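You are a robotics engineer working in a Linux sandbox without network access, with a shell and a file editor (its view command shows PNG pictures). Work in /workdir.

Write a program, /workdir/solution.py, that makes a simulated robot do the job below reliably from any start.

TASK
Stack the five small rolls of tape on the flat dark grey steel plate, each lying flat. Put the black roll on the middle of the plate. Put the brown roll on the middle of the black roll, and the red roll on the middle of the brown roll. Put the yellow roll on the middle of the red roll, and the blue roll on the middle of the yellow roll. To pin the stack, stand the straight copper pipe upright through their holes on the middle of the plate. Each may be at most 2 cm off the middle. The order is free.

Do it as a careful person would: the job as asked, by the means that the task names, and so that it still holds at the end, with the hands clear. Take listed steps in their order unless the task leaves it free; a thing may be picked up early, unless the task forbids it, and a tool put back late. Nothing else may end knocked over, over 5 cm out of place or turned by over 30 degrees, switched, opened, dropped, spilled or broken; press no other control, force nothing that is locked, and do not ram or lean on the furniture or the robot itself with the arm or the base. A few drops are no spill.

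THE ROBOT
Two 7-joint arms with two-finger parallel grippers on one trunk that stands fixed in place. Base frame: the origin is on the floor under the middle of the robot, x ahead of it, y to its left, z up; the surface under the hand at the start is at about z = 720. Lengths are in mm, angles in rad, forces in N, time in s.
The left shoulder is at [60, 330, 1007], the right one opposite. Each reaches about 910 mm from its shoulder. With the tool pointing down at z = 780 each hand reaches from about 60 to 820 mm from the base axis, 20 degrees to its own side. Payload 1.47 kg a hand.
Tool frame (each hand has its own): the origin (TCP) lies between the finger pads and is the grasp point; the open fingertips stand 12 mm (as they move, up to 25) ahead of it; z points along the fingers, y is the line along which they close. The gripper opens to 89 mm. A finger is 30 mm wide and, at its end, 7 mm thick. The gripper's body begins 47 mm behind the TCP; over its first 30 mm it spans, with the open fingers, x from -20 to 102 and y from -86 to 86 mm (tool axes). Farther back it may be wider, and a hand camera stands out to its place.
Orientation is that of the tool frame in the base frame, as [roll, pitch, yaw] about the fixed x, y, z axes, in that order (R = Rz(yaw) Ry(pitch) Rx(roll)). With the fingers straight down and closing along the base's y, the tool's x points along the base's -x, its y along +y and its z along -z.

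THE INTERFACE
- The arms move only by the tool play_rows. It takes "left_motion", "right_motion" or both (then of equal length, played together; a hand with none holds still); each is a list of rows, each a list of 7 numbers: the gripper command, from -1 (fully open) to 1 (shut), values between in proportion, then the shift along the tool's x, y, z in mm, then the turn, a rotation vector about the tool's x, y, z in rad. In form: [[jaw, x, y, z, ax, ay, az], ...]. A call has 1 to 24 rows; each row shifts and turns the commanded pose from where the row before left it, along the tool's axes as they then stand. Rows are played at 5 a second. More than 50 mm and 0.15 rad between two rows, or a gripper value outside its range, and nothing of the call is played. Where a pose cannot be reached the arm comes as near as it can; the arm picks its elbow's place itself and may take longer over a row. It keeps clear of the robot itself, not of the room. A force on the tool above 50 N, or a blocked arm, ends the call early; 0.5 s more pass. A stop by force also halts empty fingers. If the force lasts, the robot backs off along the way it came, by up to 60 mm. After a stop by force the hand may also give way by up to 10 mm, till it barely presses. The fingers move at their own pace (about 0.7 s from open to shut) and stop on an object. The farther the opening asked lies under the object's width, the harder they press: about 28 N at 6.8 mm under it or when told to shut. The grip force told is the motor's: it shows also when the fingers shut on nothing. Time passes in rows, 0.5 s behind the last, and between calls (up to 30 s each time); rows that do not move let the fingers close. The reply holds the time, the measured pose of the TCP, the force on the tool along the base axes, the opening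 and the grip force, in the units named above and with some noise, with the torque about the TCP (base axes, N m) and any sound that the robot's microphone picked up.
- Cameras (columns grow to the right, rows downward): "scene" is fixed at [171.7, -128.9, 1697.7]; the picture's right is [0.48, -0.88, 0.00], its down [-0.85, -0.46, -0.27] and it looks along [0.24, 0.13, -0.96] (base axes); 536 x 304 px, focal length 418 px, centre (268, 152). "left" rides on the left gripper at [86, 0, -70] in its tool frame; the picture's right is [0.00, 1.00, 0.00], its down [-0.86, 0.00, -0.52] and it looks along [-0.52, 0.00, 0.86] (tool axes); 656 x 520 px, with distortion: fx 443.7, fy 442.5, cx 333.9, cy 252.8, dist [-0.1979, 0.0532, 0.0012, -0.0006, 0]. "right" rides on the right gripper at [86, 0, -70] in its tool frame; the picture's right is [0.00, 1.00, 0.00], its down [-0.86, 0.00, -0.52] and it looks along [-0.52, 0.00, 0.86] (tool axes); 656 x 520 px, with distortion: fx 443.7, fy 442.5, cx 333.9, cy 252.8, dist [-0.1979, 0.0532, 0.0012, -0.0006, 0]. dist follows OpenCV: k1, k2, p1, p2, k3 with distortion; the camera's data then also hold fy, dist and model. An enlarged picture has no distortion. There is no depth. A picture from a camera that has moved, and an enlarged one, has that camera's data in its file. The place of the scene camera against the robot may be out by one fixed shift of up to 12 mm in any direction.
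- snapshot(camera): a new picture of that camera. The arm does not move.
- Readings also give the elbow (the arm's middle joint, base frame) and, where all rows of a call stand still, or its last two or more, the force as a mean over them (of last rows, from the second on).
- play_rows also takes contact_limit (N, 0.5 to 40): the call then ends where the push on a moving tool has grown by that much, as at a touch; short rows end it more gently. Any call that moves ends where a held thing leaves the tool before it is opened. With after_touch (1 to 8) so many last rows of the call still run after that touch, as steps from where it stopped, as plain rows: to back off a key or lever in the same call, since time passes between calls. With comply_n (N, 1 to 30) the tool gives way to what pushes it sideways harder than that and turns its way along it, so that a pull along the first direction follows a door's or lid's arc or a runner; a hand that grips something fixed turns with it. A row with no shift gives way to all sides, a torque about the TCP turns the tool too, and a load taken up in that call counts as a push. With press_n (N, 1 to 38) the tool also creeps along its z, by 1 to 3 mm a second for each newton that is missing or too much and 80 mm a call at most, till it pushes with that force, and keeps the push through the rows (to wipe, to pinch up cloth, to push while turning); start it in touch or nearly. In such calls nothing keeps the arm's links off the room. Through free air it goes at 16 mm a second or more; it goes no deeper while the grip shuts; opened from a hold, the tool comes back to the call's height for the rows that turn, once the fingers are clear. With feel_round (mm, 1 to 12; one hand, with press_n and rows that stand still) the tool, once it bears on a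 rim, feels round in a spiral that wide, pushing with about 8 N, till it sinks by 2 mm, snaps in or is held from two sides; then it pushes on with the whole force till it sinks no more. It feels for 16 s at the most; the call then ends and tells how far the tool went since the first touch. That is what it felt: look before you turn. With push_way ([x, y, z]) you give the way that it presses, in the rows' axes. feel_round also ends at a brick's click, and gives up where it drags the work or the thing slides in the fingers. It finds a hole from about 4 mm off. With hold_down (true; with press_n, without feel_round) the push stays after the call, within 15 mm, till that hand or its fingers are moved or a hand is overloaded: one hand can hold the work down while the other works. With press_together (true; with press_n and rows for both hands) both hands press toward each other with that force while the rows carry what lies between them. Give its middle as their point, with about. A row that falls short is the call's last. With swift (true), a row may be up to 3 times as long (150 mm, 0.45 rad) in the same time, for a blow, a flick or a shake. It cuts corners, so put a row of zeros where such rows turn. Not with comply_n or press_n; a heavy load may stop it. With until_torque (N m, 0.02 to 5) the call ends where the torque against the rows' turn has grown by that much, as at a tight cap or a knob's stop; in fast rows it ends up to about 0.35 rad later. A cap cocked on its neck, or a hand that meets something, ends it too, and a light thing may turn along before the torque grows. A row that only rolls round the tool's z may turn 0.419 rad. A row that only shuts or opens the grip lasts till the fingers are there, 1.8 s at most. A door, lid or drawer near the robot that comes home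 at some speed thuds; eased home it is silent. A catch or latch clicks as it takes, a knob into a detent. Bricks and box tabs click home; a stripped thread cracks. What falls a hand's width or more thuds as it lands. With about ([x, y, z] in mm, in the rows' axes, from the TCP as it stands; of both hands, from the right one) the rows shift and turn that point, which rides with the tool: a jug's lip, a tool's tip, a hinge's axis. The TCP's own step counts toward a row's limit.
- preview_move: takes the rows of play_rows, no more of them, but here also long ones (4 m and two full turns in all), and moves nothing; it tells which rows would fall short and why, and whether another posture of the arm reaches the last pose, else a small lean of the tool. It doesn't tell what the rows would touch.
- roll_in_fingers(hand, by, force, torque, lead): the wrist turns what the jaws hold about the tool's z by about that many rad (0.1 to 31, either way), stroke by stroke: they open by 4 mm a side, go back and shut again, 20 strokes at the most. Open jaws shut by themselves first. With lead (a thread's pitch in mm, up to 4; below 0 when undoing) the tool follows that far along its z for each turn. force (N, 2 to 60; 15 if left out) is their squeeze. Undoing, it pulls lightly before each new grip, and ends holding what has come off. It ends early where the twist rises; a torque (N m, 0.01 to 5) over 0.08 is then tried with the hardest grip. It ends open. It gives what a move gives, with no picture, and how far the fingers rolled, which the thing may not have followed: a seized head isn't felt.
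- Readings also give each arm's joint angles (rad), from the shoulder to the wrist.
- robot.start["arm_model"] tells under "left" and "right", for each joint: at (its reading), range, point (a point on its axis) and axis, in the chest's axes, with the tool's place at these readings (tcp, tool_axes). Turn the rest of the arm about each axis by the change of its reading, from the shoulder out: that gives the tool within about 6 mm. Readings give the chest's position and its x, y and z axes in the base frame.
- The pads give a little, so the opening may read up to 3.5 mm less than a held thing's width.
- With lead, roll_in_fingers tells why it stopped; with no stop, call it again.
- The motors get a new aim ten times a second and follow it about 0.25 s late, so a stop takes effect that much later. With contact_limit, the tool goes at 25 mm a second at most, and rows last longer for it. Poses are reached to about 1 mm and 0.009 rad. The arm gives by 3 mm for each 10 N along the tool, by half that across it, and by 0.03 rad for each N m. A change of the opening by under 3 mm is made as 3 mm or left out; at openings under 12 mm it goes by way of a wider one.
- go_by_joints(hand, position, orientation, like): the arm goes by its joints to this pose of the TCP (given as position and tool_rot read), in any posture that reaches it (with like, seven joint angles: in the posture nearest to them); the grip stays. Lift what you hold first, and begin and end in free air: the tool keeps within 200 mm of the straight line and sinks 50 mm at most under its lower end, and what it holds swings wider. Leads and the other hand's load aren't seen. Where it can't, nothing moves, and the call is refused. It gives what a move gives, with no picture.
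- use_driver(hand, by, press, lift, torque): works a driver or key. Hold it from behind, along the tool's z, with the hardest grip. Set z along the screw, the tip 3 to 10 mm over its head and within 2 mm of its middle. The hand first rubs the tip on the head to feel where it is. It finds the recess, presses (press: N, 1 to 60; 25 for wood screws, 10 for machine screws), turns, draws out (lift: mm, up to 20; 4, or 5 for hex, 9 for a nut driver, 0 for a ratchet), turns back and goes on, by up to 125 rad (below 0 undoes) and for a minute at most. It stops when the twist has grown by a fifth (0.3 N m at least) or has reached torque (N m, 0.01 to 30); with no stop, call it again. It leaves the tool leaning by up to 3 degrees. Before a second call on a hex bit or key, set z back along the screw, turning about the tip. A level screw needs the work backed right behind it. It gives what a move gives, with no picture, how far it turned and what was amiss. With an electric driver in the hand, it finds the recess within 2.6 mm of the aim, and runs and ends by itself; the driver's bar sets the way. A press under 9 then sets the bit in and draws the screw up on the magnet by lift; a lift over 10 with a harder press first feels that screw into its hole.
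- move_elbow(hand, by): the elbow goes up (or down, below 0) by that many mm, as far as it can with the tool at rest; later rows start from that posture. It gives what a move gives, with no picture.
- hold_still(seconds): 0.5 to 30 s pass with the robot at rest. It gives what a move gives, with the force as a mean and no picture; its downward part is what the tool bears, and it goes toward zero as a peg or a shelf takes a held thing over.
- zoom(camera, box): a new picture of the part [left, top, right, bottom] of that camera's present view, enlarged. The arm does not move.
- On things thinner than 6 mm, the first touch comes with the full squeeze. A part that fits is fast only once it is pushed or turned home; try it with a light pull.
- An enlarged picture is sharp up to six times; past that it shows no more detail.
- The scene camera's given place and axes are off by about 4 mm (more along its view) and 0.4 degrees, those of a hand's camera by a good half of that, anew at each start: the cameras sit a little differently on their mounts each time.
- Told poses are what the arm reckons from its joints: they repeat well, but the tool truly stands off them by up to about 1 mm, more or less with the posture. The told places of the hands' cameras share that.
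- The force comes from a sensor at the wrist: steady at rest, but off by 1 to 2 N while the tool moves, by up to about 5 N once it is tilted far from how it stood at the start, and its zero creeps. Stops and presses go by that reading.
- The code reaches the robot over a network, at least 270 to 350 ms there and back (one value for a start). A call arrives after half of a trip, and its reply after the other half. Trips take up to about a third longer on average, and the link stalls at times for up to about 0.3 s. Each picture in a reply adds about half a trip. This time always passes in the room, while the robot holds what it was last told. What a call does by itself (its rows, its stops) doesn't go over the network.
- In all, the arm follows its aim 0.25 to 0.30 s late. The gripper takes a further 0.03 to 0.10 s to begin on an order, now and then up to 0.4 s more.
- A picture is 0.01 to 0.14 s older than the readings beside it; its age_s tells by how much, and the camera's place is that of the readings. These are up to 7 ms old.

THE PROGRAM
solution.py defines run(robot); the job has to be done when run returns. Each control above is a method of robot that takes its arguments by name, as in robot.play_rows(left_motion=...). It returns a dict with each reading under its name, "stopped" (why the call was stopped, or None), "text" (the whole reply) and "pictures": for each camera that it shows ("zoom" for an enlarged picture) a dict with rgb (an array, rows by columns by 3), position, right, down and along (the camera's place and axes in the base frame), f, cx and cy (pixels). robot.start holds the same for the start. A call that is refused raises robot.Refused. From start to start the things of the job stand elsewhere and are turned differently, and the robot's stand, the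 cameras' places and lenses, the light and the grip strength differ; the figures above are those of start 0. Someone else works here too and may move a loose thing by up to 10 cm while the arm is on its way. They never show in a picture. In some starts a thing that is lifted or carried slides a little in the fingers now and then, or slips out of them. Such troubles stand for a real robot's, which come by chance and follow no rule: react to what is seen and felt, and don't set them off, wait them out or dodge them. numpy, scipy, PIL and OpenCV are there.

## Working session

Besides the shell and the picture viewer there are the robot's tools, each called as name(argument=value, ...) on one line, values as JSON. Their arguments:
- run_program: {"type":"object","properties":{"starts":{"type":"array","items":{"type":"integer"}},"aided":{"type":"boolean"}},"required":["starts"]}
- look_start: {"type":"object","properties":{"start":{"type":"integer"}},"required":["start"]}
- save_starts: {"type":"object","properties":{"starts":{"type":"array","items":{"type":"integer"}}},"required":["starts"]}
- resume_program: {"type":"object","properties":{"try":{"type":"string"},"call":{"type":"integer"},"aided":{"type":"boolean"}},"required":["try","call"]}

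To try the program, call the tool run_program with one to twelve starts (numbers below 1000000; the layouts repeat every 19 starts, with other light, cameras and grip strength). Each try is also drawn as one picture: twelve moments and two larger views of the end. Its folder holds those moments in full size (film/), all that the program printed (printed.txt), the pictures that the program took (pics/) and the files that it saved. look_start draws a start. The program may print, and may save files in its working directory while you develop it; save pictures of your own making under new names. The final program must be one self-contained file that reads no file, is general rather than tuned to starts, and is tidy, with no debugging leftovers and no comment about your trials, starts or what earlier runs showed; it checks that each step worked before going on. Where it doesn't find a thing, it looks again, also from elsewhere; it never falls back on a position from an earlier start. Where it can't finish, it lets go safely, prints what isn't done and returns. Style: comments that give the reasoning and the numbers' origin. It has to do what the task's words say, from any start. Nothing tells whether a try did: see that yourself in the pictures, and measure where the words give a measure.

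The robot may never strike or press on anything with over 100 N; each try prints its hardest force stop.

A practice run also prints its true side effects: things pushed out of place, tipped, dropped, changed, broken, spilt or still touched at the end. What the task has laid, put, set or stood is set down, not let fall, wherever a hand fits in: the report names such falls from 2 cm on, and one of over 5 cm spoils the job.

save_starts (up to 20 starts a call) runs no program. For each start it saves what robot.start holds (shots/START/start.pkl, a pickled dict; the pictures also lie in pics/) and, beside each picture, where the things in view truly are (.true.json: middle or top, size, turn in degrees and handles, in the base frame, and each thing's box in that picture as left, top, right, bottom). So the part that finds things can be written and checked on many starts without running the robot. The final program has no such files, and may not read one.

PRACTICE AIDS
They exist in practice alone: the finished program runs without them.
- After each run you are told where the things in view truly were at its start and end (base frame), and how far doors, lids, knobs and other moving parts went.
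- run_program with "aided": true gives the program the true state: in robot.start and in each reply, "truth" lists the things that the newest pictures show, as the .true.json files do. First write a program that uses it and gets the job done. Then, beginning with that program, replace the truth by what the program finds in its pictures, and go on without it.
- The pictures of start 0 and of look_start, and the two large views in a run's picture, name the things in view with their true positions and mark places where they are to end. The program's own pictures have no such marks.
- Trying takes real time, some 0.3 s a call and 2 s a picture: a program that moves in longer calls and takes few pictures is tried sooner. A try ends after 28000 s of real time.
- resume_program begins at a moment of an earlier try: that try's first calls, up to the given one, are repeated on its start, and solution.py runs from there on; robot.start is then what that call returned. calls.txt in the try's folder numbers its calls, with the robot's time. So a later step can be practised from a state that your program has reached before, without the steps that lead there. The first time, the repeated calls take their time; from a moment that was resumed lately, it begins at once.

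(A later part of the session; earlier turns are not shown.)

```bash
        left = self.lower(hand, arms.pose(hand)[0][2] - position[2], 5.0)
        opening = arms.opening[hand]
        if left < 3:
            self.line_up(hand, position, axes)
            arms.grip(hand, 0)
            if abs(arms.width(hand) - width + 1.5) < 4.5:
                at, turn = arms.pose(hand)
                self.held = dict(hand=hand, name=name, width=width, skin=(skin - at) @ turn, home=(at, turn),
                                 opening=opening)
                return True
            arms.grip(hand, opening)
        self.misses.append((hand, position, axes))
        arms.shift(hand, LOOK_RISE * UP)
        return False

    def release(self):
        hand = self.held["hand"]
        self.arms.grip(hand, self.held["opening"])
        self.held = None
        self.arms.shift(hand, (LOOK_RISE + 10) * UP, 15.0)

    def let_go(self):
        """After a setback: lay what is still held where it came from, or else down where the hand is."""
        if self.held and self.arms.width(self.held["hand"]) > 10:
            hand, (home, axes) = self.held["hand"], self.held["home"]
            self.held["width"] = self.arms.width(hand)
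            try:
                self.travel(hand, home + LOOK_RISE * UP, axes)
            except Setback as trouble:
                print("While laying it back:", trouble)
            if self.arms.width(hand) > 10:
                self.lower(hand, self.arms.pose(hand)[0][2] - TABLE - 15, 3.0)
        if self.held:
            self.release()
        self.rise()
        for hand in HANDS:
            self.arms.grip(hand, FULL_OPENING)

    # -- the rolls

    def pick_roll(self, colour, place):
        """Take a roll so that it can be put on a place; returns the hand, and azimuth and lean for there."""
        arms, bench = self.arms, self.bench
        for _ in range(5):
            hand, lean, azimuth, put_azimuth, obstacles = self.plan_roll(colour, place)
            self.park(other(hand))
            arms.opening[hand] = ROLL_OPENING
            planned = bench.rolls[colour]
            position, axes = roll_grasp(planned, azimuth, lean)
            self.travel(hand, position + LOOK_RISE * UP, axes)
            ring = self.sight_roll(self.look(hand), colour)
            if not ring:  # from this much higher the picture reaches over 100 mm to all sides
                arms.shift(hand, 150 * UP)
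                if not self.sight_roll(self.look(hand), colour):
                    raise Setback(f"the {colour} roll is no longer where it was")
            elif apart(ring["centre"], planned) < 6:
                top = ring["centre"]
                skin = rod_points(top, top - ROLL_HEIGHT * UP, ROLL_RADIUS)
                if self.take(hand, colour + " roll", 2 * ROLL_RADIUS, *roll_grasp(top, azimuth, lean), skin):
                    at, turn = arms.pose(hand)
                    self.held["ring"] = turn.T @ (top - at), turn.T @ UP
                    del bench.rolls[colour]
                    return hand, put_azimuth, lean
        raise Setback(f"the {colour} roll couldn't be taken")

    def measure_held_roll(self, view):
        """Find how the roll sits in the fingers now; returns by how much its middle has moved in them."""
        at, axes = self.arms.pose(self.held["hand"])
        middle, normal = self.held["ring"]
        for ahead, sag in itertools.product((0, 6, -6), (0, 6, 12)):
            guess = at + axes @ middle + ahead * heading(azimuth_of(axes)) - sag * UP
            ring = fit_ring(view, guess, axes @ normal, reach=5.0, free=True)
            if ring and ring["support"] > 0.6:
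                self.held["ring"] = axes.T @ (ring["centre"] - at), axes.T @ ring["axis"]
                return np.linalg.norm(self.held["ring"][0] - middle)
        raise Setback(f"the {self.held['name']} can't be made out in the fingers")

    def pose_for_roll(self, place, axes):
        """The pose, near these axes, in which the held roll lies flat on a place."""
        middle, normal = self.held["ring"]
        if angle_between(axes @ normal, UP) > 0.025:  # less than that lays itself flat
            axes = turn_onto(axes @ normal, UP) @ axes
        return place + ROLL_HEIGHT * UP - axes @ middle, axes

    def set_roll_down(self, hand, colour, place, axes):
        """From over a place: line up, check the hold once more, touch down, let go and measure the result."""
        arms = self.arms
        for _ in range(4):
            position, axes = self.pose_for_roll(place, axes)
            over = np.append(position[:2], max(arms.aim[hand][0][2], position[2] + 5))
            arms.play({hand: [(over, axes), (over, axes), (position + 5 * UP, axes)]}, 15.0)
            self.line_up(hand, position + 5 * UP, axes)
            if self.measure_held_roll(self.look(hand)) < 0.8:
                break
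        left = self.lower(hand, 10.0, 1.0)
        self.check_hold()
        if not 0.3 < left < 9:  # the touch is due after 5 mm, give or take the measuring errors
            raise Setback(f"the {colour} roll didn't touch down where it should")
        self.release()
        self.bench.rolls[colour] = place + ROLL_HEIGHT * UP
        self.bench.moves[colour] += 1
        ring = self.sight_roll(self.look(hand), colour)
        if not ring or abs(ring["excess"]) > 0.6:
            raise Setback(f"the {colour} roll doesn't lie flat where it was put")
        return level(ring["centre"] - place)

    def sight_seat(self, hand, view):
        """Check on the plate or the top roll; if it has been moved, look for it from higher up."""
        bench = self.bench
        if bench.stacked:
            if not self.sight_roll(view, ORDER[bench.stacked - 1]):
                raise Setback("the stack is no longer where it was")
        elif not plate_in_place(view, bench.plate):
            raise Setback("the plate is no longer where it was")

    def stack_next(self):
        bench, colour = self.bench, ORDER[self.bench.stacked]
        for _ in range(3):
            hand, azimuth, lean = self.pick_roll(colour, bench.stack_top())
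            position, axes = over_seat(*roll_grasp(bench.stack_top() + ROLL_HEIGHT * UP, azimuth, lean))
            # The plate's holes lie wide apart, so it's looked at from higher up than a roll.
            self.travel(hand, position + (0 if bench.stacked else 40) * UP, axes)
            view = self.look(hand)
            self.sight_seat(hand, view)
            self.measure_held_roll(view)
            offset = self.set_roll_down(hand, colour, bench.stack_top(), axes)
            # The holes leave the pipe 4 mm on each side; the rolls may use up 1.8 of them.
            if np.linalg.norm(offset) < 1.8:
                break
        if np.linalg.norm(offset) > 3:
            raise Setback(f"the {colour} roll won't lie on the middle")
        bench.offsets[colour] = offset
        bench.stacked += 1

    def set_aside(self, colour):
        """Move a roll that is in the way to a free spot on the bench top."""
        spot = self.bench.free_spot(self.bench.rolls[colour])
        hand, azimuth, lean = self.pick_roll(colour, spot)
        position, axes = roll_grasp(spot + ROLL_HEIGHT * UP, azimuth, lean)
        self.travel(hand, position + LOOK_RISE * UP, axes)
        self.measure_held_roll(self.look(hand))
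        self.set_roll_down(hand, colour, spot, axes)

    def clear_seat(self):
        """Take away, from the top down, whatever rolls lie where the next one is to go."""
        bench = self.bench
        for colour in sorted(bench.rolls, key=lambda colour: -bench.rolls[colour][2]):
            if colour not in ORDER[:bench.stacked + 1] and apart(bench.rolls[colour], bench.stack_top()) < 70:
                self.set_aside(colour)

    # -- the pipe

    def pick_pipe(self):
        """Take the pipe by an end; returns the hand, its axes and side at the hole, and the onlooker's pose."""
        arms, bench = self.arms, self.bench
        for _ in range(5):
            hand, way, lean, turned, side, onlooker, obstacles = self.plan_pipe()
            self.park(other(hand))
            arms.opening[hand] = PIPE_OPENING
            planned = bench.pipe
            position, axes, _ = pipe_grasp(planned, way, lean)
            # Over the pipe's middle the picture holds both its ends.
            self.travel(hand, position + 100 * UP, axes)
            view = self.look(hand)
            pipe = fit_lying_pipe(view, planned["centre"], planned["axis"])
            if not pipe:
                arms.shift(hand, 150 * UP)
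                found = find_pipes(self.look(hand), planned["centre"], 200.0)
                if not found:
                    raise Setback("the pipe is no longer where it was")
                bench.pipe = found[0]
                continue
            bench.pipe = pipe
            way = pipe["axis"] * np.sign(pipe["axis"] @ way)
            position, axes, _ = pipe_grasp(pipe, way, lean)
            arms.play({hand: [(position + 100 * UP, axes), (position + 30 * UP, axes)]}, 20.0)
            ends = [pipe["centre"] + sign * way * PIPE_LENGTH / 2 for sign in (-1, 1)]
            if self.take(hand, "pipe", 2 * PIPE_RADIUS, position, axes, rod_points(*ends, PIPE_RADIUS)):
                at, turn = arms.pose(hand)
                self.held["pipe"] = turn.T @ (pipe["centre"] - at), turn.T @ way
                bench.pipe = None
                return hand, turned, side, onlooker
        raise Setback("the pipe couldn't be taken")

    def pose_for_pipe(self, tip, axes):
        """The pose, near these axes, in which the held pipe hangs plumb with its lower end at a point."""
        middle, way = self.held["pipe"]
        axes = turn_onto(axes @ way, -UP) @ axes
        return tip - axes @ (middle + way * PIPE_LENGTH / 2), axes

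    def measure_held_pipe(self, view, hole, reach):
        """Find how the pipe hangs, in the onlooker's view. The pads fix it along their closing line."""
        at, axes = self.arms.pose(self.held["hand"])
        # Both cameras have seen the top roll; shifting one view to agree with the other cancels their errors.
        ring = fit_ring(view, self.bench.rolls[ORDER[-1]], reach=5.0)
        if not ring:
            raise Setback("the stack is no longer where it was")
        view.position = view.position + self.bench.rolls[ORDER[-1]] - ring["centre"]
        middle, way = self.held["pipe"]
        centre, axis = at + axes @ middle, axes @ way
        for window in (reach, 3.0):
            sides = fit_pipe_sides(view, centre, axis, span=(-25.0, 56.0), reach=window)  # under the fingers
            if not sides:
                raise Setback("the pipe can't be made out in the fingers")
            centre, axis = meet_plane(view, *sides, at, axes[:, 1])
        centre = centre + axis * (fit_pipe_end(view, centre, axis) or 0.0)
        self.held["pipe"] = axes.T @ (centre - at), axes.T @ axis
        return centre + axis * PIPE_LENGTH / 2, axis

    def pin(self):
        arms, bench = self.arms, self.bench
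        hand, axes, side, onlooker = self.pick_pipe()
        self.travel(hand, *beside_hole(*self.pose_for_pipe(bench.stack_top() + 30 * UP, axes), side))
        self.travel(other(hand), *onlooker)
        self.sight_seat(hand, self.look(hand))
        # The way down is widest between the rolls that lie farthest off the axis.
        offsets = np.array([bench.offsets[colour] for colour in ORDER])
        hole = bench.stack_top() + (offsets.min(0) + offsets.max(0)) / 2
        for attempt in range(4):
            for count in range(5):
                position, axes = self.pose_for_pipe(hole + 30 * UP, axes)
                arms.play({hand: [(position, axes)]}, 20.0)
                self.line_up(hand, position, axes)
                tip, way = self.measure_held_pipe(self.look(other(hand)), hole, 6.0 if count else 20.0)
                if apart(tip, hole) < 1.0 and angle_between(way, -UP) < 0.012:
                    break
            depth = tip[2] - seat(0)
            left = self.lower(hand, depth - 6, 4.0)
            if left < 2:
                left = self.lower(hand, 12.0, 1.0) - 6
            self.check_hold()
            if abs(left) < 5.5:
                break
            arms.shift(hand, UP * (hole[2] + 30 - seat(0) - max(left, 0)), 10.0)
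        else:
            raise Setback("the pipe won't go down through the holes")
        self.release()
        view = self.look(other(hand))
        if not pipe_stands_out(view, hole):
            raise Setback("the pipe doesn't stand in the stack")
        bench.pinned = True

    # -- the whole

    def missing(self):
        bench = self.bench
        return (["plate"] * (not bench.plate) + ["pipe"] * (not bench.pipe and not bench.pinned)
                + [colour + " roll" for colour in ORDER if colour not in bench.rolls])

    def work(self):
        """Do as much as the things that were found allow."""
        bench = self.bench
        while bench.plate and bench.stacked < 5 and ORDER[bench.stacked] in bench.rolls:
            self.clear_seat()
            self.stack_next()
        if bench.stacked == 5 and bench.pipe and not bench.pinned:
            self.pin()
        if not bench.pinned:
            raise Setback("not found: " + ", ".join(self.missing()))


def gap(points, others):
    return np.linalg.norm(points[:, None] - others, axis=2).min()


def run(robot):
    job = Job(robot)
    for number in range(SURVEYS):
        try:
            job.survey(number)
            job.work()
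            break
        except (Setback, robot.Refused) as trouble:
            print("Setback:", trouble)
            job.let_go()
    job.rise()
    bench = job.bench
    undone = [f"the {colour} roll isn't stacked" for colour in ORDER[bench.stacked:]]
    undone += ["the pipe isn't standing in the stack"] * (not bench.pinned)
    print("Not done: " + "; ".join(undone) if undone else "Done: five rolls stacked and pinned.")
EOF
cat > devtail.py <<'EOF'


# ---- development wrapper
import pickle as _pk, time as _time, traceback as _tb
_LOG = open("dbg.txt", "w"); _DATA = []
def _f(x):
    if isinstance(x, np.ndarray):
        if x.shape == (3, 3): return "az%.0f/lean%.0f" % (np.degrees(azimuth_of(x)), np.degrees(np.arcsin(np.clip(x[2, 0], -1, 1))))
        return str(np.round(x, 2 if np.abs(x).max() < 3 else 1).tolist()) if x.size < 9 else "arr"
    if isinstance(x, (float, np.floating)): return "%.2f" % x
    if isinstance(x, (tuple, list)): return "(" + ", ".join(map(_f, x)) + ")"
    if isinstance(x, dict): return "{" + ", ".join(k + ":" + _f(v) for k, v in x.items() if k not in ("view", "skin", "home")) + "}"
    if isinstance(x, (View, Obstacles)): return "."
    return str(x)
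def _log(*a): _LOG.write(" ".join(map(_f, a)) + "\n"); _LOG.flush()
class _Proxy:
    def __init__(s, r): s._r = r; s.start = r.start; s.Refused = r.Refused; s.n = 0; s.npic = 0; s.truth = r.start.get("truth"); s.t = 0
    def __getattr__(s, name):
        def call(**k):
            r = getattr(s._r, name)(**k); s.n += 1
            if r.get("truth"): s.truth = r["truth"]
            s.t = r.get("t", s.t)
            if name == "snapshot":
                s.npic += 1
                if s.npic > 24 or _STATE["surveys"] > 1: _log("   pic", s.npic, "call", s.n, k["camera"])
            if r.get("stopped"): _log("   STOP call", s.n, str(r["stopped"])[:150], [r[h + "_contact_force"] for h in HANDS])
            _DATA.append((name, k, r)); return r
        return call
_STATE = dict(surveys=0)
def _wrap(cls, name, after=None):
    fn = getattr(cls, name)
    def w(self, *a, **k):
        if name == "survey": _STATE["surveys"] += 1
        try: r = fn(self, *a, **k)
        except Setback as e: _log(" !", name, a, "->", e); raise
        _log("%5.0f" % _STATE["robot"].t, name, a, "->", r, *(after(self, *a) if after else ())); return r
    setattr(cls, name, w)
def _truth(kind):
    return [(t["centre"], t.get("tilt")) for t in _STATE["robot"].truth or [] if kind in t["name"]]
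def _near(kind, p):
    T = _truth(kind)
    if not T: return ""
    c, tilt = min(T, key=lambda t: np.linalg.norm(np.array(t[0]) - p)); return "TRUE", np.array(c), tilt
def _heldring(s, v):
    at, ax = s.arms.pose(s.held["hand"]); m, n = s.held["ring"]
    return "mid", m, "tilt", np.degrees(angle_between(ax @ n, UP)), "world", at + ax @ m - 9 * UP, _near("insul", at + ax @ m), "w", s.arms.width(s.held["hand"])
_wrap(Job, "survey", lambda s, n: (s.bench.rolls, s.bench.plate, s.bench.pipe, s.bench.stacked, {h: s.bench.calibration.error[h] * [1, 1, 1, 57, 57, 57, 100, 1] for h in HANDS}))
_wrap(Job, "travel", lambda s, h, *a: ("j", np.array(s.arms.reading[h + "_joint angles"]), "elbow", round(s.arms.reading[h + "_elbow"][2])))
_wrap(Job, "sight_roll", lambda s, v, c: _near("insul", s.bench.rolls[c]))
_wrap(Job, "measure_held_roll", _heldring)
_wrap(Job, "measure_held_pipe", lambda s, v, *a: (s.held["pipe"], _near("joint", s.arms.pose(s.held["hand"])[0])))
for _n in ("plan_roll", "plan_pipe", "lower", "take", "set_roll_down", "let_go"): _wrap(Job, _n)
_wrap(Arms, "change_posture")
_run = run
def run(robot):
    p = _STATE["robot"] = _Proxy(robot)
    try: _run(p)
    except Exception: _log(_tb.format_exc()); print(_tb.format_exc()[-600:])
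    finally: _log("end", p.t, "calls", p.n, "pics", p.npic); _pk.dump((robot.start, _DATA), open("log.pkl", "wb"))
EOF
cat > build.sh <<'EOF'
#!/bin/bash
cd /workdir
python3 - "$1" <<'PY'
import glob,sys
s='\n\n'.join(open(f).read() for f in sorted(glob.glob('src/*.py')))
if sys.argv[1]=='dev': s+=open('devtail.py').read()
open('solution.py','w').write(s)
compile(s,'solution.py','exec'); print(len(s.splitlines()),'lines')
PY
EOF
chmod +x build.sh; ./build.sh dev
cat > t_plan.py <<'EOF'
exec(open('dev.py').read())
exec(open('devtail.py').read().split("def _log")[0].replace('open("dbg.txt", "w")','None'))
class R:
    Refused=Exception
for s in map(int,sys.argv[1:]):
    R.start=pickle.load(open(f'shots/{s}/start.pkl','rb')); job=Job(R); V=survey(s); b=job.bench
    t0=time.time(); b.take_stock([V[h][k:k+3] for h in HANDS for k in range(0,12,3)],True)
    print(s,round(time.time()-t0),_f(b.rolls),_f(b.plate),_f(b.pipe))
    for c in ORDER:
        t0=time.time(); h,lean,a,a2,ob=job.plan_roll(c,b.stack_top())
        print('  ',c,h,np.degrees([lean,a,a2]).round(),'room',ob.clearance(job.arms.skin(h,*roll_grasp(b.rolls[c],a,lean),hand_points(75))),round(time.time()-t0,1))
        b.rolls[c]=b.stack_top()+18*UP; b.offsets[c]=np.zeros(3); b.stacked+=1
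    t0=time.time(); print('  ',_f(job.plan_pipe()),round(time.time()-t0,1))
EOF
python3 t_plan.py 9 4 10 17 5 12
```

```text
1638 lines
9 23 {black:[391.9, -328.2, 738.0], brown:[686.8, 93.3, 738.0], red:[677.0, -395.9, 738.0], yellow:[659.2, 216.2, 738.0], blue:[431.8, -235.1, 738.0]} {centre:[658.8, -62.1, 732.0], turn:1.50, score:3.95} {centre:[394.5, 70.8, 731.0], axis:[1.0, 0.0, 0.0]}
   black right [20.  0. 24.] room 22 0.4
   brown left [ 20. -21. -33.] room 22 0.3
   red right [   0. -116.   24.] room 15 0.3
   yellow left [ 20. 109. -33.] room 22 0.3
   blue right [20. 14. 24.] room 22 0.4
   (left, [1.0, 0.0, 0.0], 0.87, az117/lean-40, 1, ([496.9, -143.8, 994.7], az27/lean77), .) 0.4
4 22 {black:[400.7, -322.0, 738.0], brown:[680.1, 187.7, 738.0], red:[514.7, -268.0, 738.0], yellow:[525.8, 97.9, 738.0], blue:[382.6, -196.0, 738.0]} {centre:[652.0, -86.5, 732.0], turn:3.11, score:3.94} {centre:[395.7, 71.4, 731.0], axis:[1.0, 0.0, 0.0]}
   black right [20.  1. 22.] room 22 0.3
   brown left [ 20.  17. -35.] room 22 0.3
   red right [ 20. -12.  22.] room 15 0.3
   yellow right [20. 43. 22.] room 22 0.4
   blue right [20. 23. 22.] room 22 0.4
   (left, [1.0, 0.0, 0.0], 0.87, az175/lean-40, 1, ([635.8, -267.1, 994.7], az85/lean77), .) 0.4
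10 22 {black:[431.0, -381.0, 738.0], brown:[710.3, 143.7, 738.0], red:[609.0, -292.0, 738.0], yellow:[546.1, 88.5, 738.0], blue:[446.1, -229.0, 738.0]} {centre:[691.5, -71.5, 732.0], turn:0.59, score:3.89} {centre:[443.7, 20.1, 731.0], axis:[1.0, -0.01, 0.0]}
   black right [20. -8. 22.] room 22 0.3
   brown left [ 30.  64. -32.] room 22 0.3
   red right [ 20. -26.  22.] room 22 0.3
   yellow right [20. 41. 22.] room 22 0.3
   blue right [20.  5. 22.] room 22 0.3
   (left, [1.0, -0.01, 0.0], 0.35, az118/lean-70, 1, ([530.8, -155.4, 994.7], az28/lean77), .) 0.3
17 21 {black:[468.9, -306.7, 738.0], brown:[753.9, 155.0, 738.0], red:[589.0, -221.9, 738.0], yellow:[520.6, 144.6, 738.0], blue:[457.1, -158.5, 738.0]} {centre:[698.4, -38.1, 732.0], turn:1.36, score:3.94} {centre:[446.8, 72.5, 731.0], axis:[1.0, 0.0, 0.0]}
   black right [20.  3. 25.] room 22 0.3
   brown left [ 20. -14. -30.] room 22 0.3
   red right [20.  2. 25.] room 22 0.3
   yellow right [20. 46. 25.] room 22 0.3
   blue right [20. 23. 25.] room 22 0.3
   (left, [-1.0, -0.0, -0.0], -0.44, az-30/lean65, 1, ([607.8, -195.2, 994.7], az60/lean77), .) 0.2
5 23 {black:[429.6, -315.4, 738.0], brown:[658.7, 193.2, 738.0], red:[519.6, -216.4, 738.0], yellow:[542.6, 152.3, 738.0], blue:[434.6, -171.5, 738.0]} {centre:[646.3, 6.4, 732.0], turn:2.62, score:3.90} {centre:[396.5, 72.1, 731.0], axis:[1.0, 0.01, 0.0]}
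   black right [20.  2. 30.] room 22 0.4
   brown left [ 20.  77. -29.] room 22 0.4
   red right [ 20. -16.  30.] room 22 0.4
   yellow left [ 20.  10. -29.] room 22 0.4
   blue right [20. 23. 30.] room 22 0.4
   (left, [1.0, 0.01, 0.0], 0.87, az-179/lean-40, 1, ([649.8, -174.9, 994.7], az91/lean77), .) 0.4
12 21 {black:[362.7, -329.5, 738.0], brown:[578.4, 180.7, 738.0], red:[457.7, -218.5, 738.0], yellow:[472.2, 161.7, 738.0], blue:[327.4, -164.3, 738.0]} {centre:[603.9, 2.8, 732.0], turn:3.04, score:3.90} {centre:[345.2, 67.3, 731.0], axis:[1.0, 0.0, 0.0]}
   black right [10. 10. 31.] room 22 0.4
   brown left [  0.  -6. -31.] room 15 0.4
   red right [ 20. -14.  31.] room 22 0.4
   yellow left [ 20.  -2. -31.] room 22 0.4
   blue right [20. 62. 31.] room 22 0.4
   (left, [1.0, 0.0, 0.0], 0.87, az179/lean-40, 1, ([600.6, -178.5, 994.7], az89/lean77), .) 0.5
```

run_program(starts=[4,9,17], aided=true)

```text
start 4: the program ran to its end; ended at 868 s after 436 calls; force stops 0; side effects: none; picture: runs/005_start4/film.png
truly, at the start (base frame, mm): insulating tape middle [400.0, -322.0, 729.0], turned -40.0 degrees; steel wall plate middle [651.0, -86.0, 726.0], turned -2.0 degrees; insulating tape middle [679.0, 188.0, 729.0], turned -25.0 degrees; insulating tape middle [514.0, -268.0, 729.0], turned -42.0 degrees; insulating tape middle [525.0, 98.0, 729.0], turned -27.0 degrees; insulating tape middle [382.0, -196.0, 729.0], turned -130.0 degrees; copper joint middle [393.0, 70.0, 731.0], turned -90.0 degrees; additive bottle middle [539.0, -381.0, 805.0], turned -132.0 degrees; duct tape middle [480.0, -20.0, 743.0], turned -125.0 degrees; large waste socket middle [570.0, 270.0, 768.0], turned -152.0 degrees; flux tin middle [710.0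, -280.0, 835.0], turned -130.0 degrees; large brass nipple middle [420.0, 245.0, 745.0], turned -30.0 degrees; medium brass nipple middle [480.0, 270.0, 740.0], turned 10.0 degrees; additive bottle middle [449.0, -471.0, 805.0], turned -132.0 degrees; brass elbow middle [395.0, -70.0, 735.0], turned -134.0 degrees; large brass nipple middle [400.0, 290.0, 745.0], turned -50.0 degrees
truly, at the end (base frame, mm): insulating tape middle [652.0, -86.0, 741.0], turned -19.0 degrees; steel wall plate middle [651.0, -86.0, 726.0], turned -2.0 degrees; insulating tape middle [652.0, -86.0, 759.0], turned -47.0 degrees; insulating tape middle [652.0, -86.0, 778.0], turned -7.0 degrees; insulating tape middle [653.0, -87.0, 796.0], turned -36.0 degrees; insulating tape middle [652.0, 39.0, 729.0], turned -121.0 degrees; copper joint middle [654.0, -89.0, 792.0], turned 85.0 degrees; additive bottle middle [539.0, -381.0, 805.0], turned -132.0 degrees; additive bottle middle [449.0, -471.0, 805.0], turned -132.0 degrees; gas cartridge middle [830.0, 180.0, 822.0], turned -120.0 degrees; flue elbow middle [876.0, -47.0, 821.0], turned -90.0 degrees; duct tape middle [480.0, -20.0, 743.0], turned -125.0 degrees; large waste socket middle [570.0, 270.0, 768.0], turned -152.0 degrees; deep cable coil middle [890.0, -60.0, 770.0], turned -90.0 degrees; flux tin middle [710.0, -280.0, 835.0], turned -130.0 degrees; gas cartridge middle [940.0, 200.0, 822.0], turned 170.0 degrees
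Setback: the brown roll isn't held as it should be
Setback: the pipe doesn't stand in the stack
Setback: not found: pipe
Setback: not found: pipe
Setback: not found: pipe
Setback: not found: pipe
Setback: no hand can get at the black roll
Not done: the black roll isn't stacked; the brown roll isn't stacked; the red roll isn't stacked; the yellow roll isn't stacked; the blue roll isn't stacked; the pipe isn't standing in the stack

start 9: the program ran to its end; ended at 593 s after 303 calls; force stops 0; side effects: none; picture: runs/005_start9/film.png
truly, at the start (base frame, mm): insulating tape middle [392.0, -328.0, 729.0], turned 126.0 degrees; steel wall plate middle [659.0, -62.0, 726.0], turned -95.0 degrees; insulating tape middle [687.0, 93.0, 729.0], turned -159.0 degrees; insulating tape middle [677.0, -396.0, 729.0], turned -85.0 degrees; insulating tape middle [659.0, 216.0, 729.0], turned -44.0 degrees; insulating tape middle [432.0, -235.0, 729.0], turned -21.0 degrees; copper joint middle [393.0, 70.0, 731.0], turned -90.0 degrees; additive bottle middle [539.0, -381.0, 805.0], turned -132.0 degrees; flux tin middle [710.0, -280.0, 835.0], turned -130.0 degrees; duct tape middle [480.0, -20.0, 743.0], turned -125.0 degrees; additive bottle middle [449.0, -471.0, 805.0], turned -132.0 degrees; small carton middle [710.0, -283.0, 760.0], turned -110.0 degrees; brass elbow middle [395.0, -70.0, 735.0], turned -134.0 degrees; large brass nipple middle [420.0, 245.0, 745.0], turned -30.0 degrees; large waste socket middle [570.0, 270.0, 768.0], turned -152.0 degrees; medium brass nipple middle [480.0, 270.0, 740.0], turned 10.0 degrees
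truly, at the end (base frame, mm): insulating tape middle [660.0, -61.0, 741.0], turned 150.0 degrees; steel wall plate middle [659.0, -62.0, 726.0], turned -95.0 degrees; insulating tape middle [660.0, -62.0, 759.0], turned 162.0 degrees; insulating tape middle [660.0, -62.0, 777.0], turned 75.0 degrees; insulating tape middle [660.0, -63.0, 796.0], turned 172.0 degrees; insulating tape middle [661.0, -62.0, 814.0], turned -7.0 degrees; copper joint middle [664.0, -62.0, 792.0], turned 102.0 degrees; large brass nipple middle [400.0, 290.0, 745.0], turned -50.0 degrees; large brass nipple middle [390.0, 335.0, 745.0], turned -70.0 degrees; large brass nipple middle [420.0, 245.0, 745.0], turned -30.0 degrees; medium brass nipple middle [460.0, 320.0, 740.0], turned -10.0 degrees; brass elbow middle [395.0, -70.0, 735.0], turned -134.0 degrees; medium brass nipple middle [400.0, 375.0, 740.0], turned -90.0 degrees; medium brass nipple middle [480.0, 270.0, 740.0], turned 10.0 degrees; duct tape middle [480.0, -20.0, 743.0], turned -125.0 degrees; large waste socket middle [570.0, 270.0, 768.0], turned -152.0 degrees
Setback: the brown roll isn't held as it should be
Setback: the left hand didn't get to [556.  -7. 974.]: None
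Setback: the pipe doesn't stand in the stack
Done: five rolls stacked and pinned.

start 17: the program ran to its end; ended at 918 s after 471 calls; force stops 0; side effects: none; picture: runs/005_start17/film.png
truly, at the start (base frame, mm): insulating tape middle [467.0, -309.0, 729.0], turned 122.0 degrees; steel wall plate middle [696.0, -40.0, 726.0], turned -102.0 degrees; insulating tape middle [751.0, 153.0, 729.0], turned 141.0 degrees; insulating tape middle [587.0, -224.0, 729.0], turned -170.0 degrees; insulating tape middle [518.0, 142.0, 729.0], turned -65.0 degrees; insulating tape middle [455.0, -161.0, 729.0], turned -95.0 degrees; copper joint middle [443.0, 70.0, 731.0], turned -90.0 degrees; large waste socket middle [620.0, 270.0, 768.0], turned -152.0 degrees; medium brass nipple middle [530.0, 270.0, 740.0], turned 10.0 degrees; large brass nipple middle [470.0, 245.0, 745.0], turned -30.0 degrees; medium brass nipple middle [510.0, 320.0, 740.0], turned -10.0 degrees; large brass nipple middle [450.0, 290.0, 745.0], turned -50.0 degrees; large brass nipple middle [440.0, 335.0, 745.0], turned -70.0 degrees; paper tape middle [700.0, 430.0, 831.0], turned -152.0 degrees; small carton middle [700.0, 427.0, 808.0], turned -140.0 degrees; medium brass nipple middle [450.0, 375.0, 740.0], turned -90.0 degrees
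truly, at the end (base frame, mm): insulating tape middle [697.0, -40.0, 741.0], turned 143.0 degrees; steel wall plate middle [696.0, -40.0, 726.0], turned -102.0 degrees; insulating tape middle [697.0, -41.0, 759.0], turned 121.0 degrees; insulating tape middle [698.0, -41.0, 778.0], turned -137.0 degrees; insulating tape middle [734.0, 88.0, 729.0], turned -76.0 degrees; insulating tape middle [673.0, -172.0, 729.0], turned -103.0 degrees; copper joint middle [701.0, -40.0, 792.0], turned 90.0 degrees; large brass nipple middle [450.0, 290.0, 745.0], turned -50.0 degrees; large brass nipple middle [440.0, 335.0, 745.0], turned -70.0 degrees; large brass nipple middle [470.0, 245.0, 745.0], turned -30.0 degrees; brass elbow middle [445.0, -70.0, 735.0], turned -134.0 degrees; medium brass nipple middle [450.0, 375.0, 740.0], turned -90.0 degrees; medium brass nipple middle [510.0, 320.0, 740.0], turned -10.0 degrees; medium brass nipple middle [530.0, 270.0, 740.0], turned 10.0 degrees; duct tape middle [530.0, -20.0, 743.0], turned -125.0 degrees; large waste socket middle [620.0, 270.0, 768.0], turned -152.0 degrees
Setback: the pipe doesn't stand in the stack
Setback: no hand can get at the black roll
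Setback: not found: pipe, black roll, brown roll, red roll
Setback: not found: pipe, black roll, brown roll, red roll
Setback: no hand can get at the black roll
Setback: not found: pipe, black roll, brown roll
Setback: not found: pipe, black roll, brown roll
Not done: the black roll isn't stacked; the brown roll isn't stacked; the red roll isn't stacked; the yellow roll isn't stacked; the blue roll isn't stacked; the pipe isn't standing in the stack
```

```bash
cd /workdir && awk '/survey \(2\)/{exit} {print}' runs/005_start4/dbg.txt | grep -v "^   pic" | cut -c1-330 | head -90
```

```text
   47 survey (0) -> None {black:[400.5, -321.3, 738.0], brown:[679.3, 187.8, 738.0], red:[514.4, -267.3, 738.0], yellow:[525.3, 98.1, 738.0], blue:[382.5, -195.4, 738.0]} {centre:[651.3, -85.6, 732.0], turn:3.11, score:3.93} {centre:[395.3, 69.5, 731.0], axis:[1.0, -0.01, 0.0]} 0 {left:[-1.63, -0.09, 1.33, -0.12, 0.06, -0.22, 0.
   47 plan_roll (black, [651.3, -85.6, 732.0]) -> (right, 0.35, 0.03, 0.39, .)
   78 travel (left, [400.0, 330.0, 1040.0], az0/lean31) -> None j [0.41, -0.98, -0.34, 2.74, -0.48, 0.85, 0.37] elbow 1211
   82 travel (right, [400.5, -321.3, 792.1], az1/lean20) -> None j [-0.31, -0.12, 0.58, 2.92, 0.92, -0.02, -0.67] elbow 1303
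   82 sight_roll (., black) -> {centre:[400.3, -321.3, 738.0], axis:[0.0, 0.0, 1.0], radius:17.88, excess:0.03, support:1.00, colour:black} TRUE [400.0, -322.0, 729.0] 0
   85 lower (right, 45.25, 5.00) -> -0.05
   91 take (right, black roll, 58.00, [400.3, -321.3, 747.1], az1/lean20, arr) -> True
   96 travel (right, [600.5, -106.6, 844.1], az22/lean20) -> None j [1.42, 0.73, -1.13, 2.0, 1.12, 0.68, -0.73] elbow 1209
   96 measure_held_roll (.) -> 0.45 mid [-3.1, -0.1, 9.0] tilt 0.79 world [601.1, -106.3, 825.3] (TRUE, [601.0, -107.0, 825.0], 0) w 57.70
  104 measure_held_roll (.) -> 0.91 mid [-2.6, -0.5, 8.3] tilt 0.41 world [651.5, -85.6, 746.0] (TRUE, [651.0, -86.0, 746.0], 0) w 57.70
  111 measure_held_roll (.) -> 0.35 mid [-2.7, -0.3, 8.6] tilt 0.37 world [651.6, -85.8, 745.6] (TRUE, [651.0, -87.0, 745.0], 0) w 57.70
   STOP call 59 stopped in row 9 (right hand): the force on the tool changed by as much as was asked; the commanded pose now lies on the row's line, as far along as t ((-0.10, 0.00, -0.10), (-0.20, 0.20, 0.70))
  114 lower (right, 10.00, 1.00) -> 5.80
  117 sight_roll (., black) -> {centre:[651.7, -85.8, 750.0], axis:[0.0, 0.0, 1.0], radius:17.85, excess:-0.01, support:1.00, colour:black} TRUE [652.0, -86.0, 741.0] 0
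  117 set_roll_down (right, black, [651.3, -85.6, 732.0], az22/lean20) -> [0.44, -0.22, 0.0]
  117 plan_roll (brown, [651.3, -85.6, 750.0]) -> (left, 0.35, -0.05, -0.61, .)
  123 travel (right, [400.0, -330.0, 1040.0], az0/lean31) -> None j [2.35, 1.14, -2.56, 2.69, 0.83, 1.08, -0.64] elbow 1168
  127 travel (left, [679.3, 187.8, 792.1], az-3/lean20) -> None j [0.48, 0.62, -0.26, 1.87, 0.2, 0.33, 0.07] elbow 1216
  127 sight_roll (., brown) -> {centre:[679.0, 187.5, 738.0], axis:[0.0, 0.0, 1.0], radius:17.96, excess:0.04, support:1.00, colour:brown} TRUE [679.0, 188.0, 729.0] 0
  132 lower (left, 44.55, 5.00) -> -0.55
  135 take (left, brown roll, 58.00, [679.0, 187.5, 747.1], az-3/lean20, arr) -> True
   STOP call 70 stopped in row 7 (left hand): the held thing left the tool; the commanded pose is now the measured one ((0.10, -0.20, -0.10), (-0.30, -0.10, 0.10))
 ! travel (left, [606.3, -53.9, 822.1], az-35/lean20) -> the brown roll isn't held as it should be
  146 let_go () -> None
  187 survey (1) -> None {black:[652.0, -86.0, 750.0], brown:[656.5, 106.4, 738.0], red:[514.2, -267.2, 738.0], yellow:[525.6, 98.3, 738.0], blue:[382.5, -195.4, 738.0]} {centre:[651.6, -85.7, 732.0], turn:3.11, score:3.93} {centre:[395.5, 69.7, 731.0], axis:[1.0, -0.0, 0.0]} 1 {left:[-1.95, -0.35, 1.94, -0.15, 0.12, -0.19, 0.67
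  187 plan_roll (brown, [651.6, -85.8, 750.0]) -> (left, 0.35, -0.36, -0.61, .)
  222 travel (right, [400.0, -330.0, 1040.0], az0/lean31) -> None j [2.43, 1.11, -2.6, 2.7, 0.76, 1.02, -0.59] elbow 1178
  227 travel (left, [656.5, 106.4, 792.1], az-21/lean20) -> None j [2.79, -0.82, -2.34, 1.79, -1.03, 0.57, 0.66] elbow 1181
  227 sight_roll (., brown) -> {centre:[656.9, 106.4, 738.0], axis:[0.0, 0.0, 1.0], radius:17.98, excess:0.06, support:1.00, colour:brown} TRUE [656.0, 106.0, 729.0] 0
  230 lower (left, 44.45, 5.00) -> 0.45
  232 take (left, brown roll, 58.00, [656.9, 106.4, 747.1], az-21/lean20, arr) -> True
  236 travel (left, [606.6, -54.1, 822.1], az-35/lean20) -> None j [3.0, -0.9, -2.2, 1.6, -1.1, 0.7, 0.6] elbow 1162
  236 sight_roll (., black) -> {centre:[652.5, -86.5, 750.0], axis:[0.0, 0.0, 1.0], radius:18.02, excess:0.10, support:0.99, colour:black} TRUE [652.0, -86.0, 741.0] 0
  236 measure_held_roll (.) -> 1.13 mid [-2.9, -0.1, 8.4] tilt 0.48 world [606.7, -53.5, 804.8] (TRUE, [606.0, -54.0, 804.0], 0) w 57.10
  239 measure_held_roll (.) -> 0.44 mid [-2.9, -0.5, 8.5] tilt 0.41 world [652.4, -85.8, 764.2] (TRUE, [651.0, -86.0, 764.0], 0) w 57.10
   STOP call 122 stopped in row 9 (left hand): the force on the tool changed by as much as was asked; the commanded pose now lies on the row's line, as far along as th ((-0.20, -0.20, 0.50), (0.10, -0.30, 0.00))
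  242 lower (left, 10.00, 1.00) -> 5.90
  246 sight_roll (., brown) -> {centre:[652.2, -85.8, 768.0], axis:[0.0, 0.0, 1.0], radius:18.00, excess:0.07, support:0.99, colour:brown} TRUE [652.0, -86.0, 759.0] 0
  246 set_roll_down (left, brown, [652.1, -86.3, 750.0], az-35/lean20) -> [0.12, 0.51, 0.0]
  246 plan_roll (red, [652.1, -86.3, 768.0]) -> (right, 0.35, -0.21, 0.39, .)
  252 travel (left, [400.0, 330.0, 1040.0], az0/lean31) -> None j [1.17, -1.39, -0.69, 2.65, -1.09, 1.4, 0.85] elbow 1101
  255 travel (right, [514.2, -267.2, 792.1], az-12/lean20) -> None j [1.49, 0.56, -1.16, 2.47, 1.12, 0.31, -0.38] elbow 1245
  255 sight_roll (., red) -> {centre:[514.2, -267.5, 738.0], axis:[0.0, 0.0, 1.0], radius:17.81, excess:-0.04, support:1.00, colour:red} TRUE [514.0, -268.0, 729.0] 0
  263 lower (right, 45.45, 5.00) -> -0.95
  269 take (right, red roll, 58.00, [514.2, -267.5, 747.1], az-12/lean20, arr) -> True
  272 travel (right, [601.2, -107.2, 840.1], az22/lean20) -> None j [1.31, 0.61, -0.96, 2.03, 0.93, 0.55, -0.63] elbow 1230
  272 sight_roll (., brown) -> {centre:[652.1, -85.5, 768.0], axis:[0.0, 0.0, 1.0], radius:17.93, excess:0.07, support:1.00, colour:brown} TRUE [652.0, -86.0, 759.0] 0
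  272 measure_held_roll (.) -> 0.81 mid [-2.3, -0.1, 8.1] tilt 1.23 world [598.8, -105.2, 820.7] (TRUE, [598.0, -106.0, 821.0], 0) w 57.70
  277 measure_held_roll (.) -> 0.39 mid [-2.5, 0.0, 8.3] tilt 0.74 world [651.8, -86.3, 781.3] (TRUE, [651.0, -87.0, 781.0], 0) w 57.70
   STOP call 142 stopped in row 9 (right hand): the force on the tool changed by as much as was asked; the commanded pose now lies on the row's line, as far along as t ((-0.20, -0.20, -0.10), (0.00, -0.40, 0.50))
  280 lower (right, 10.00, 1.00) -> 6.30
  284 sight_roll (., red) -> {centre:[652.1, -85.7, 786.0], axis:[0.0, 0.0, 1.0], radius:17.92, excess:0.06, support:1.00, colour:red} TRUE [652.0, -86.0, 778.0] 0
  284 set_roll_down (right, red, [652.0, -86.0, 768.0], az22/lean20) -> [0.14, 0.27, 0.0]
  284 plan_roll (yellow, [652.0, -86.0, 786.0]) -> (left, 0.35, -0.46, -0.61, .)
  289 travel (right, [400.0, -330.0, 1040.0], az0/lean31) -> None j [2.47, 1.07, -2.63, 2.71, 0.73, 0.98, -0.56] elbow 1187
  293 travel (left, [525.6, 98.3, 792.1], az-26/lean20) -> None j [2.31, -1.06, -1.79, 2.22, -1.58, 0.89, 0.97] elbow 1139
  293 sight_roll (., yellow) -> {centre:[525.8, 98.3, 738.0], axis:[0.0, 0.0, 1.0], radius:17.86, excess:-0.06, support:0.96, colour:yellow} TRUE [525.0, 98.0, 729.0] 0
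  299 lower (left, 44.45, 5.00) -> 0.05
  301 take (left, yellow roll, 58.00, [525.8, 98.3, 747.1], az-26/lean20, arr) -> True
  304 travel (left, [607.0, -54.4, 858.1], az-35/lean20) -> None j [2.84, -1.17, -1.79, 1.61, -1.39, 1.08, 0.69] elbow 1112
  304 sight_roll (., red) -> {centre:[652.9, -86.1, 786.0], axis:[0.0, 0.0, 1.0], radius:18.05, excess:0.13, support:1.00, colour:red} TRUE [652.0, -86.0, 778.0] 0
  304 measure_held_roll (.) -> 0.26 mid [-3.5, -0.4, 8.8] tilt 0.43 world [606.0, -54.7, 839.4] (TRUE, [606.0, -55.0, 839.0], 0) w 58.00
  312 measure_held_roll (.) -> 0.07 mid [-3.5, -0.4, 8.8] tilt 0.70 world [653.5, -86.4, 799.4] (TRUE, [653.0, -87.0, 799.0], 0) w 58.00
   STOP call 160 stopped in row 9 (left hand): the force on the tool changed by as much as was asked; the commanded pose now lies on the row's line, as far along as th ((-0.20, -0.40, 0.70), (-0.30, -0.10, 0.30))
  315 lower (left, 10.00, 1.00) -> 6.60
  318 sight_roll (., yellow) -> {centre:[653.6, -86.3, 804.0], axis:[0.0, 0.0, 1.0], radius:18.02, excess:0.09, support:0.99, colour:yellow} TRUE [653.0, -87.0, 796.0] 0
  318 set_roll_down (left, yellow, [652.8, -86.4, 786.0], az-35/lean20) -> [0.89, 0.05, 0.0]
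  318 plan_roll (blue, [652.8, -86.4, 804.0]) -> (right, 0.35, 0.40, 0.39, .)
  324 travel (left, [400.0, 330.0, 1040.0], az0/lean31) -> None j [1.21, -1.41, -0.69, 2.65, -1.12, 1.45, 0.87] elbow 1094
  328 travel (right, [382.5, -195.4, 792.1], az23/lean20) -> None j [2.51, 0.17, -1.84, 2.83, 1.29, 0.07, -0.98] elbow 1298
  328 sight_roll (., blue) -> {centre:[382.4, -195.5, 738.0], axis:[0.0, 0.0, 1.0], radius:17.86, excess:0.00, support:1.00, colour:blue} TRUE [382.0, -196.0, 729.0] 0
  335 lower (right, 45.15, 5.00) -> 0.55
  337 take (right, blue roll, 58.00, [382.4, -195.5, 747.1], az23/lean20, arr) -> True
  341 travel (right, [601.9, -107.3, 876.1], az22/lean20) -> None j [1.45, 0.65, -1.17, 2.0, 0.99, 0.69, -0.65] elbow 1227
  341 sight_roll (., yellow) -> {centre:[654.0, -86.1, 804.0], axis:[0.0, 0.0, 1.0], radius:17.87, excess:0.01, support:0.99, colour:yellow} TRUE [653.0, -87.0, 796.0] 0
  341 measure_held_roll (.) -> 0.44 mid [-2.9, -0.3, 9.3] tilt 1.00 world [602.2, -107.0, 857.7] (TRUE, [601.0, -108.0, 858.0], 0) w 57.10
  348 measure_held_roll (.) -> 0.64 mid [-2.7, 0.2, 9.0] tilt 0.98 world [653.3, -86.2, 818.5] (TRUE, [653.0, -87.0, 818.0], 0) w 57.10
   STOP call 178 stopped in row 9 (right hand): the force on the tool changed by as much as was asked; the commanded pose now lies on the row's line, as far along as t ((-0.20, -0.30, 0.10), (-0.10, -0.40, 0.50))
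  352 lower (right, 10.00, 1.00) -> 5.90
  355 sight_roll (., blue) -> {centre:[653.5, -86.5, 822.0], axis:[0.0, 0.0, 1.0], radius:18.01, excess:0.15, support:1.00, colour:blue} TRUE [653.0, -87.0, 814.0] 0
  355 set_roll_down (right, blue, [653.1, -86.1, 804.0], az22/lean20) -> [0.42, -0.4, 0.0]
  355 plan_pipe () -> (left, [1.0, -0.0, 0.0], 0.87, az175/lean-40, 1, ([637.1, -266.7, 994.7], az85/lean77), .)
  361 travel (right, [400.0, -330.0, 1040.0], az0/lean31) -> None j [2.39, 1.1, -2.59, 2.7, 0.79, 1.04, -0.62] elbow 1180
  365 travel (left, [334.2, 69.9, 849.1], az-0/lean50) -> None j [1.78, -0.24, -0.73, 2.79, -1.63, 0.88, 2.4] elbow 1301
  373 lower (left, 29.44, 5.00) -> 0.04
  376 take (left, pipe, 22.00, [333.4, 70.4, 749.1], az-1/lean50, arr) -> True
  385 travel (left, [549.6, -27.2, 973.7], az175/lean-40) -> None j [2.65, -0.67, -1.66, 1.99, -1.49, 1.05, -1.61] elbow 1234
  390 travel (right, [637.1, -266.7, 994.7], az85/lean77) -> None j [2.39, -0.62, -2.57, 1.65, 1.01, 1.41, -2.14] elbow 1219
  390 sight_roll (., blue) -> {centre:[656.9, -89.6, 822.0], axis:[0.0, 0.0, 1.0], radius:18.40, excess:0.40, support:0.93, colour:blue} TRUE [653.0, -87.0, 814.0] 0
  396 measure_held_pipe (., [656.9, -89.1, 822.0], 20.00) -> ([659.3, -88.7, 849.4], [-0.01, 0.01, -1.0]) ([24.4, -0.0, 62.7], [0.65, -0.0, 0.76]) (TRUE, [656.0, -89.0, 912.0], 1)
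```

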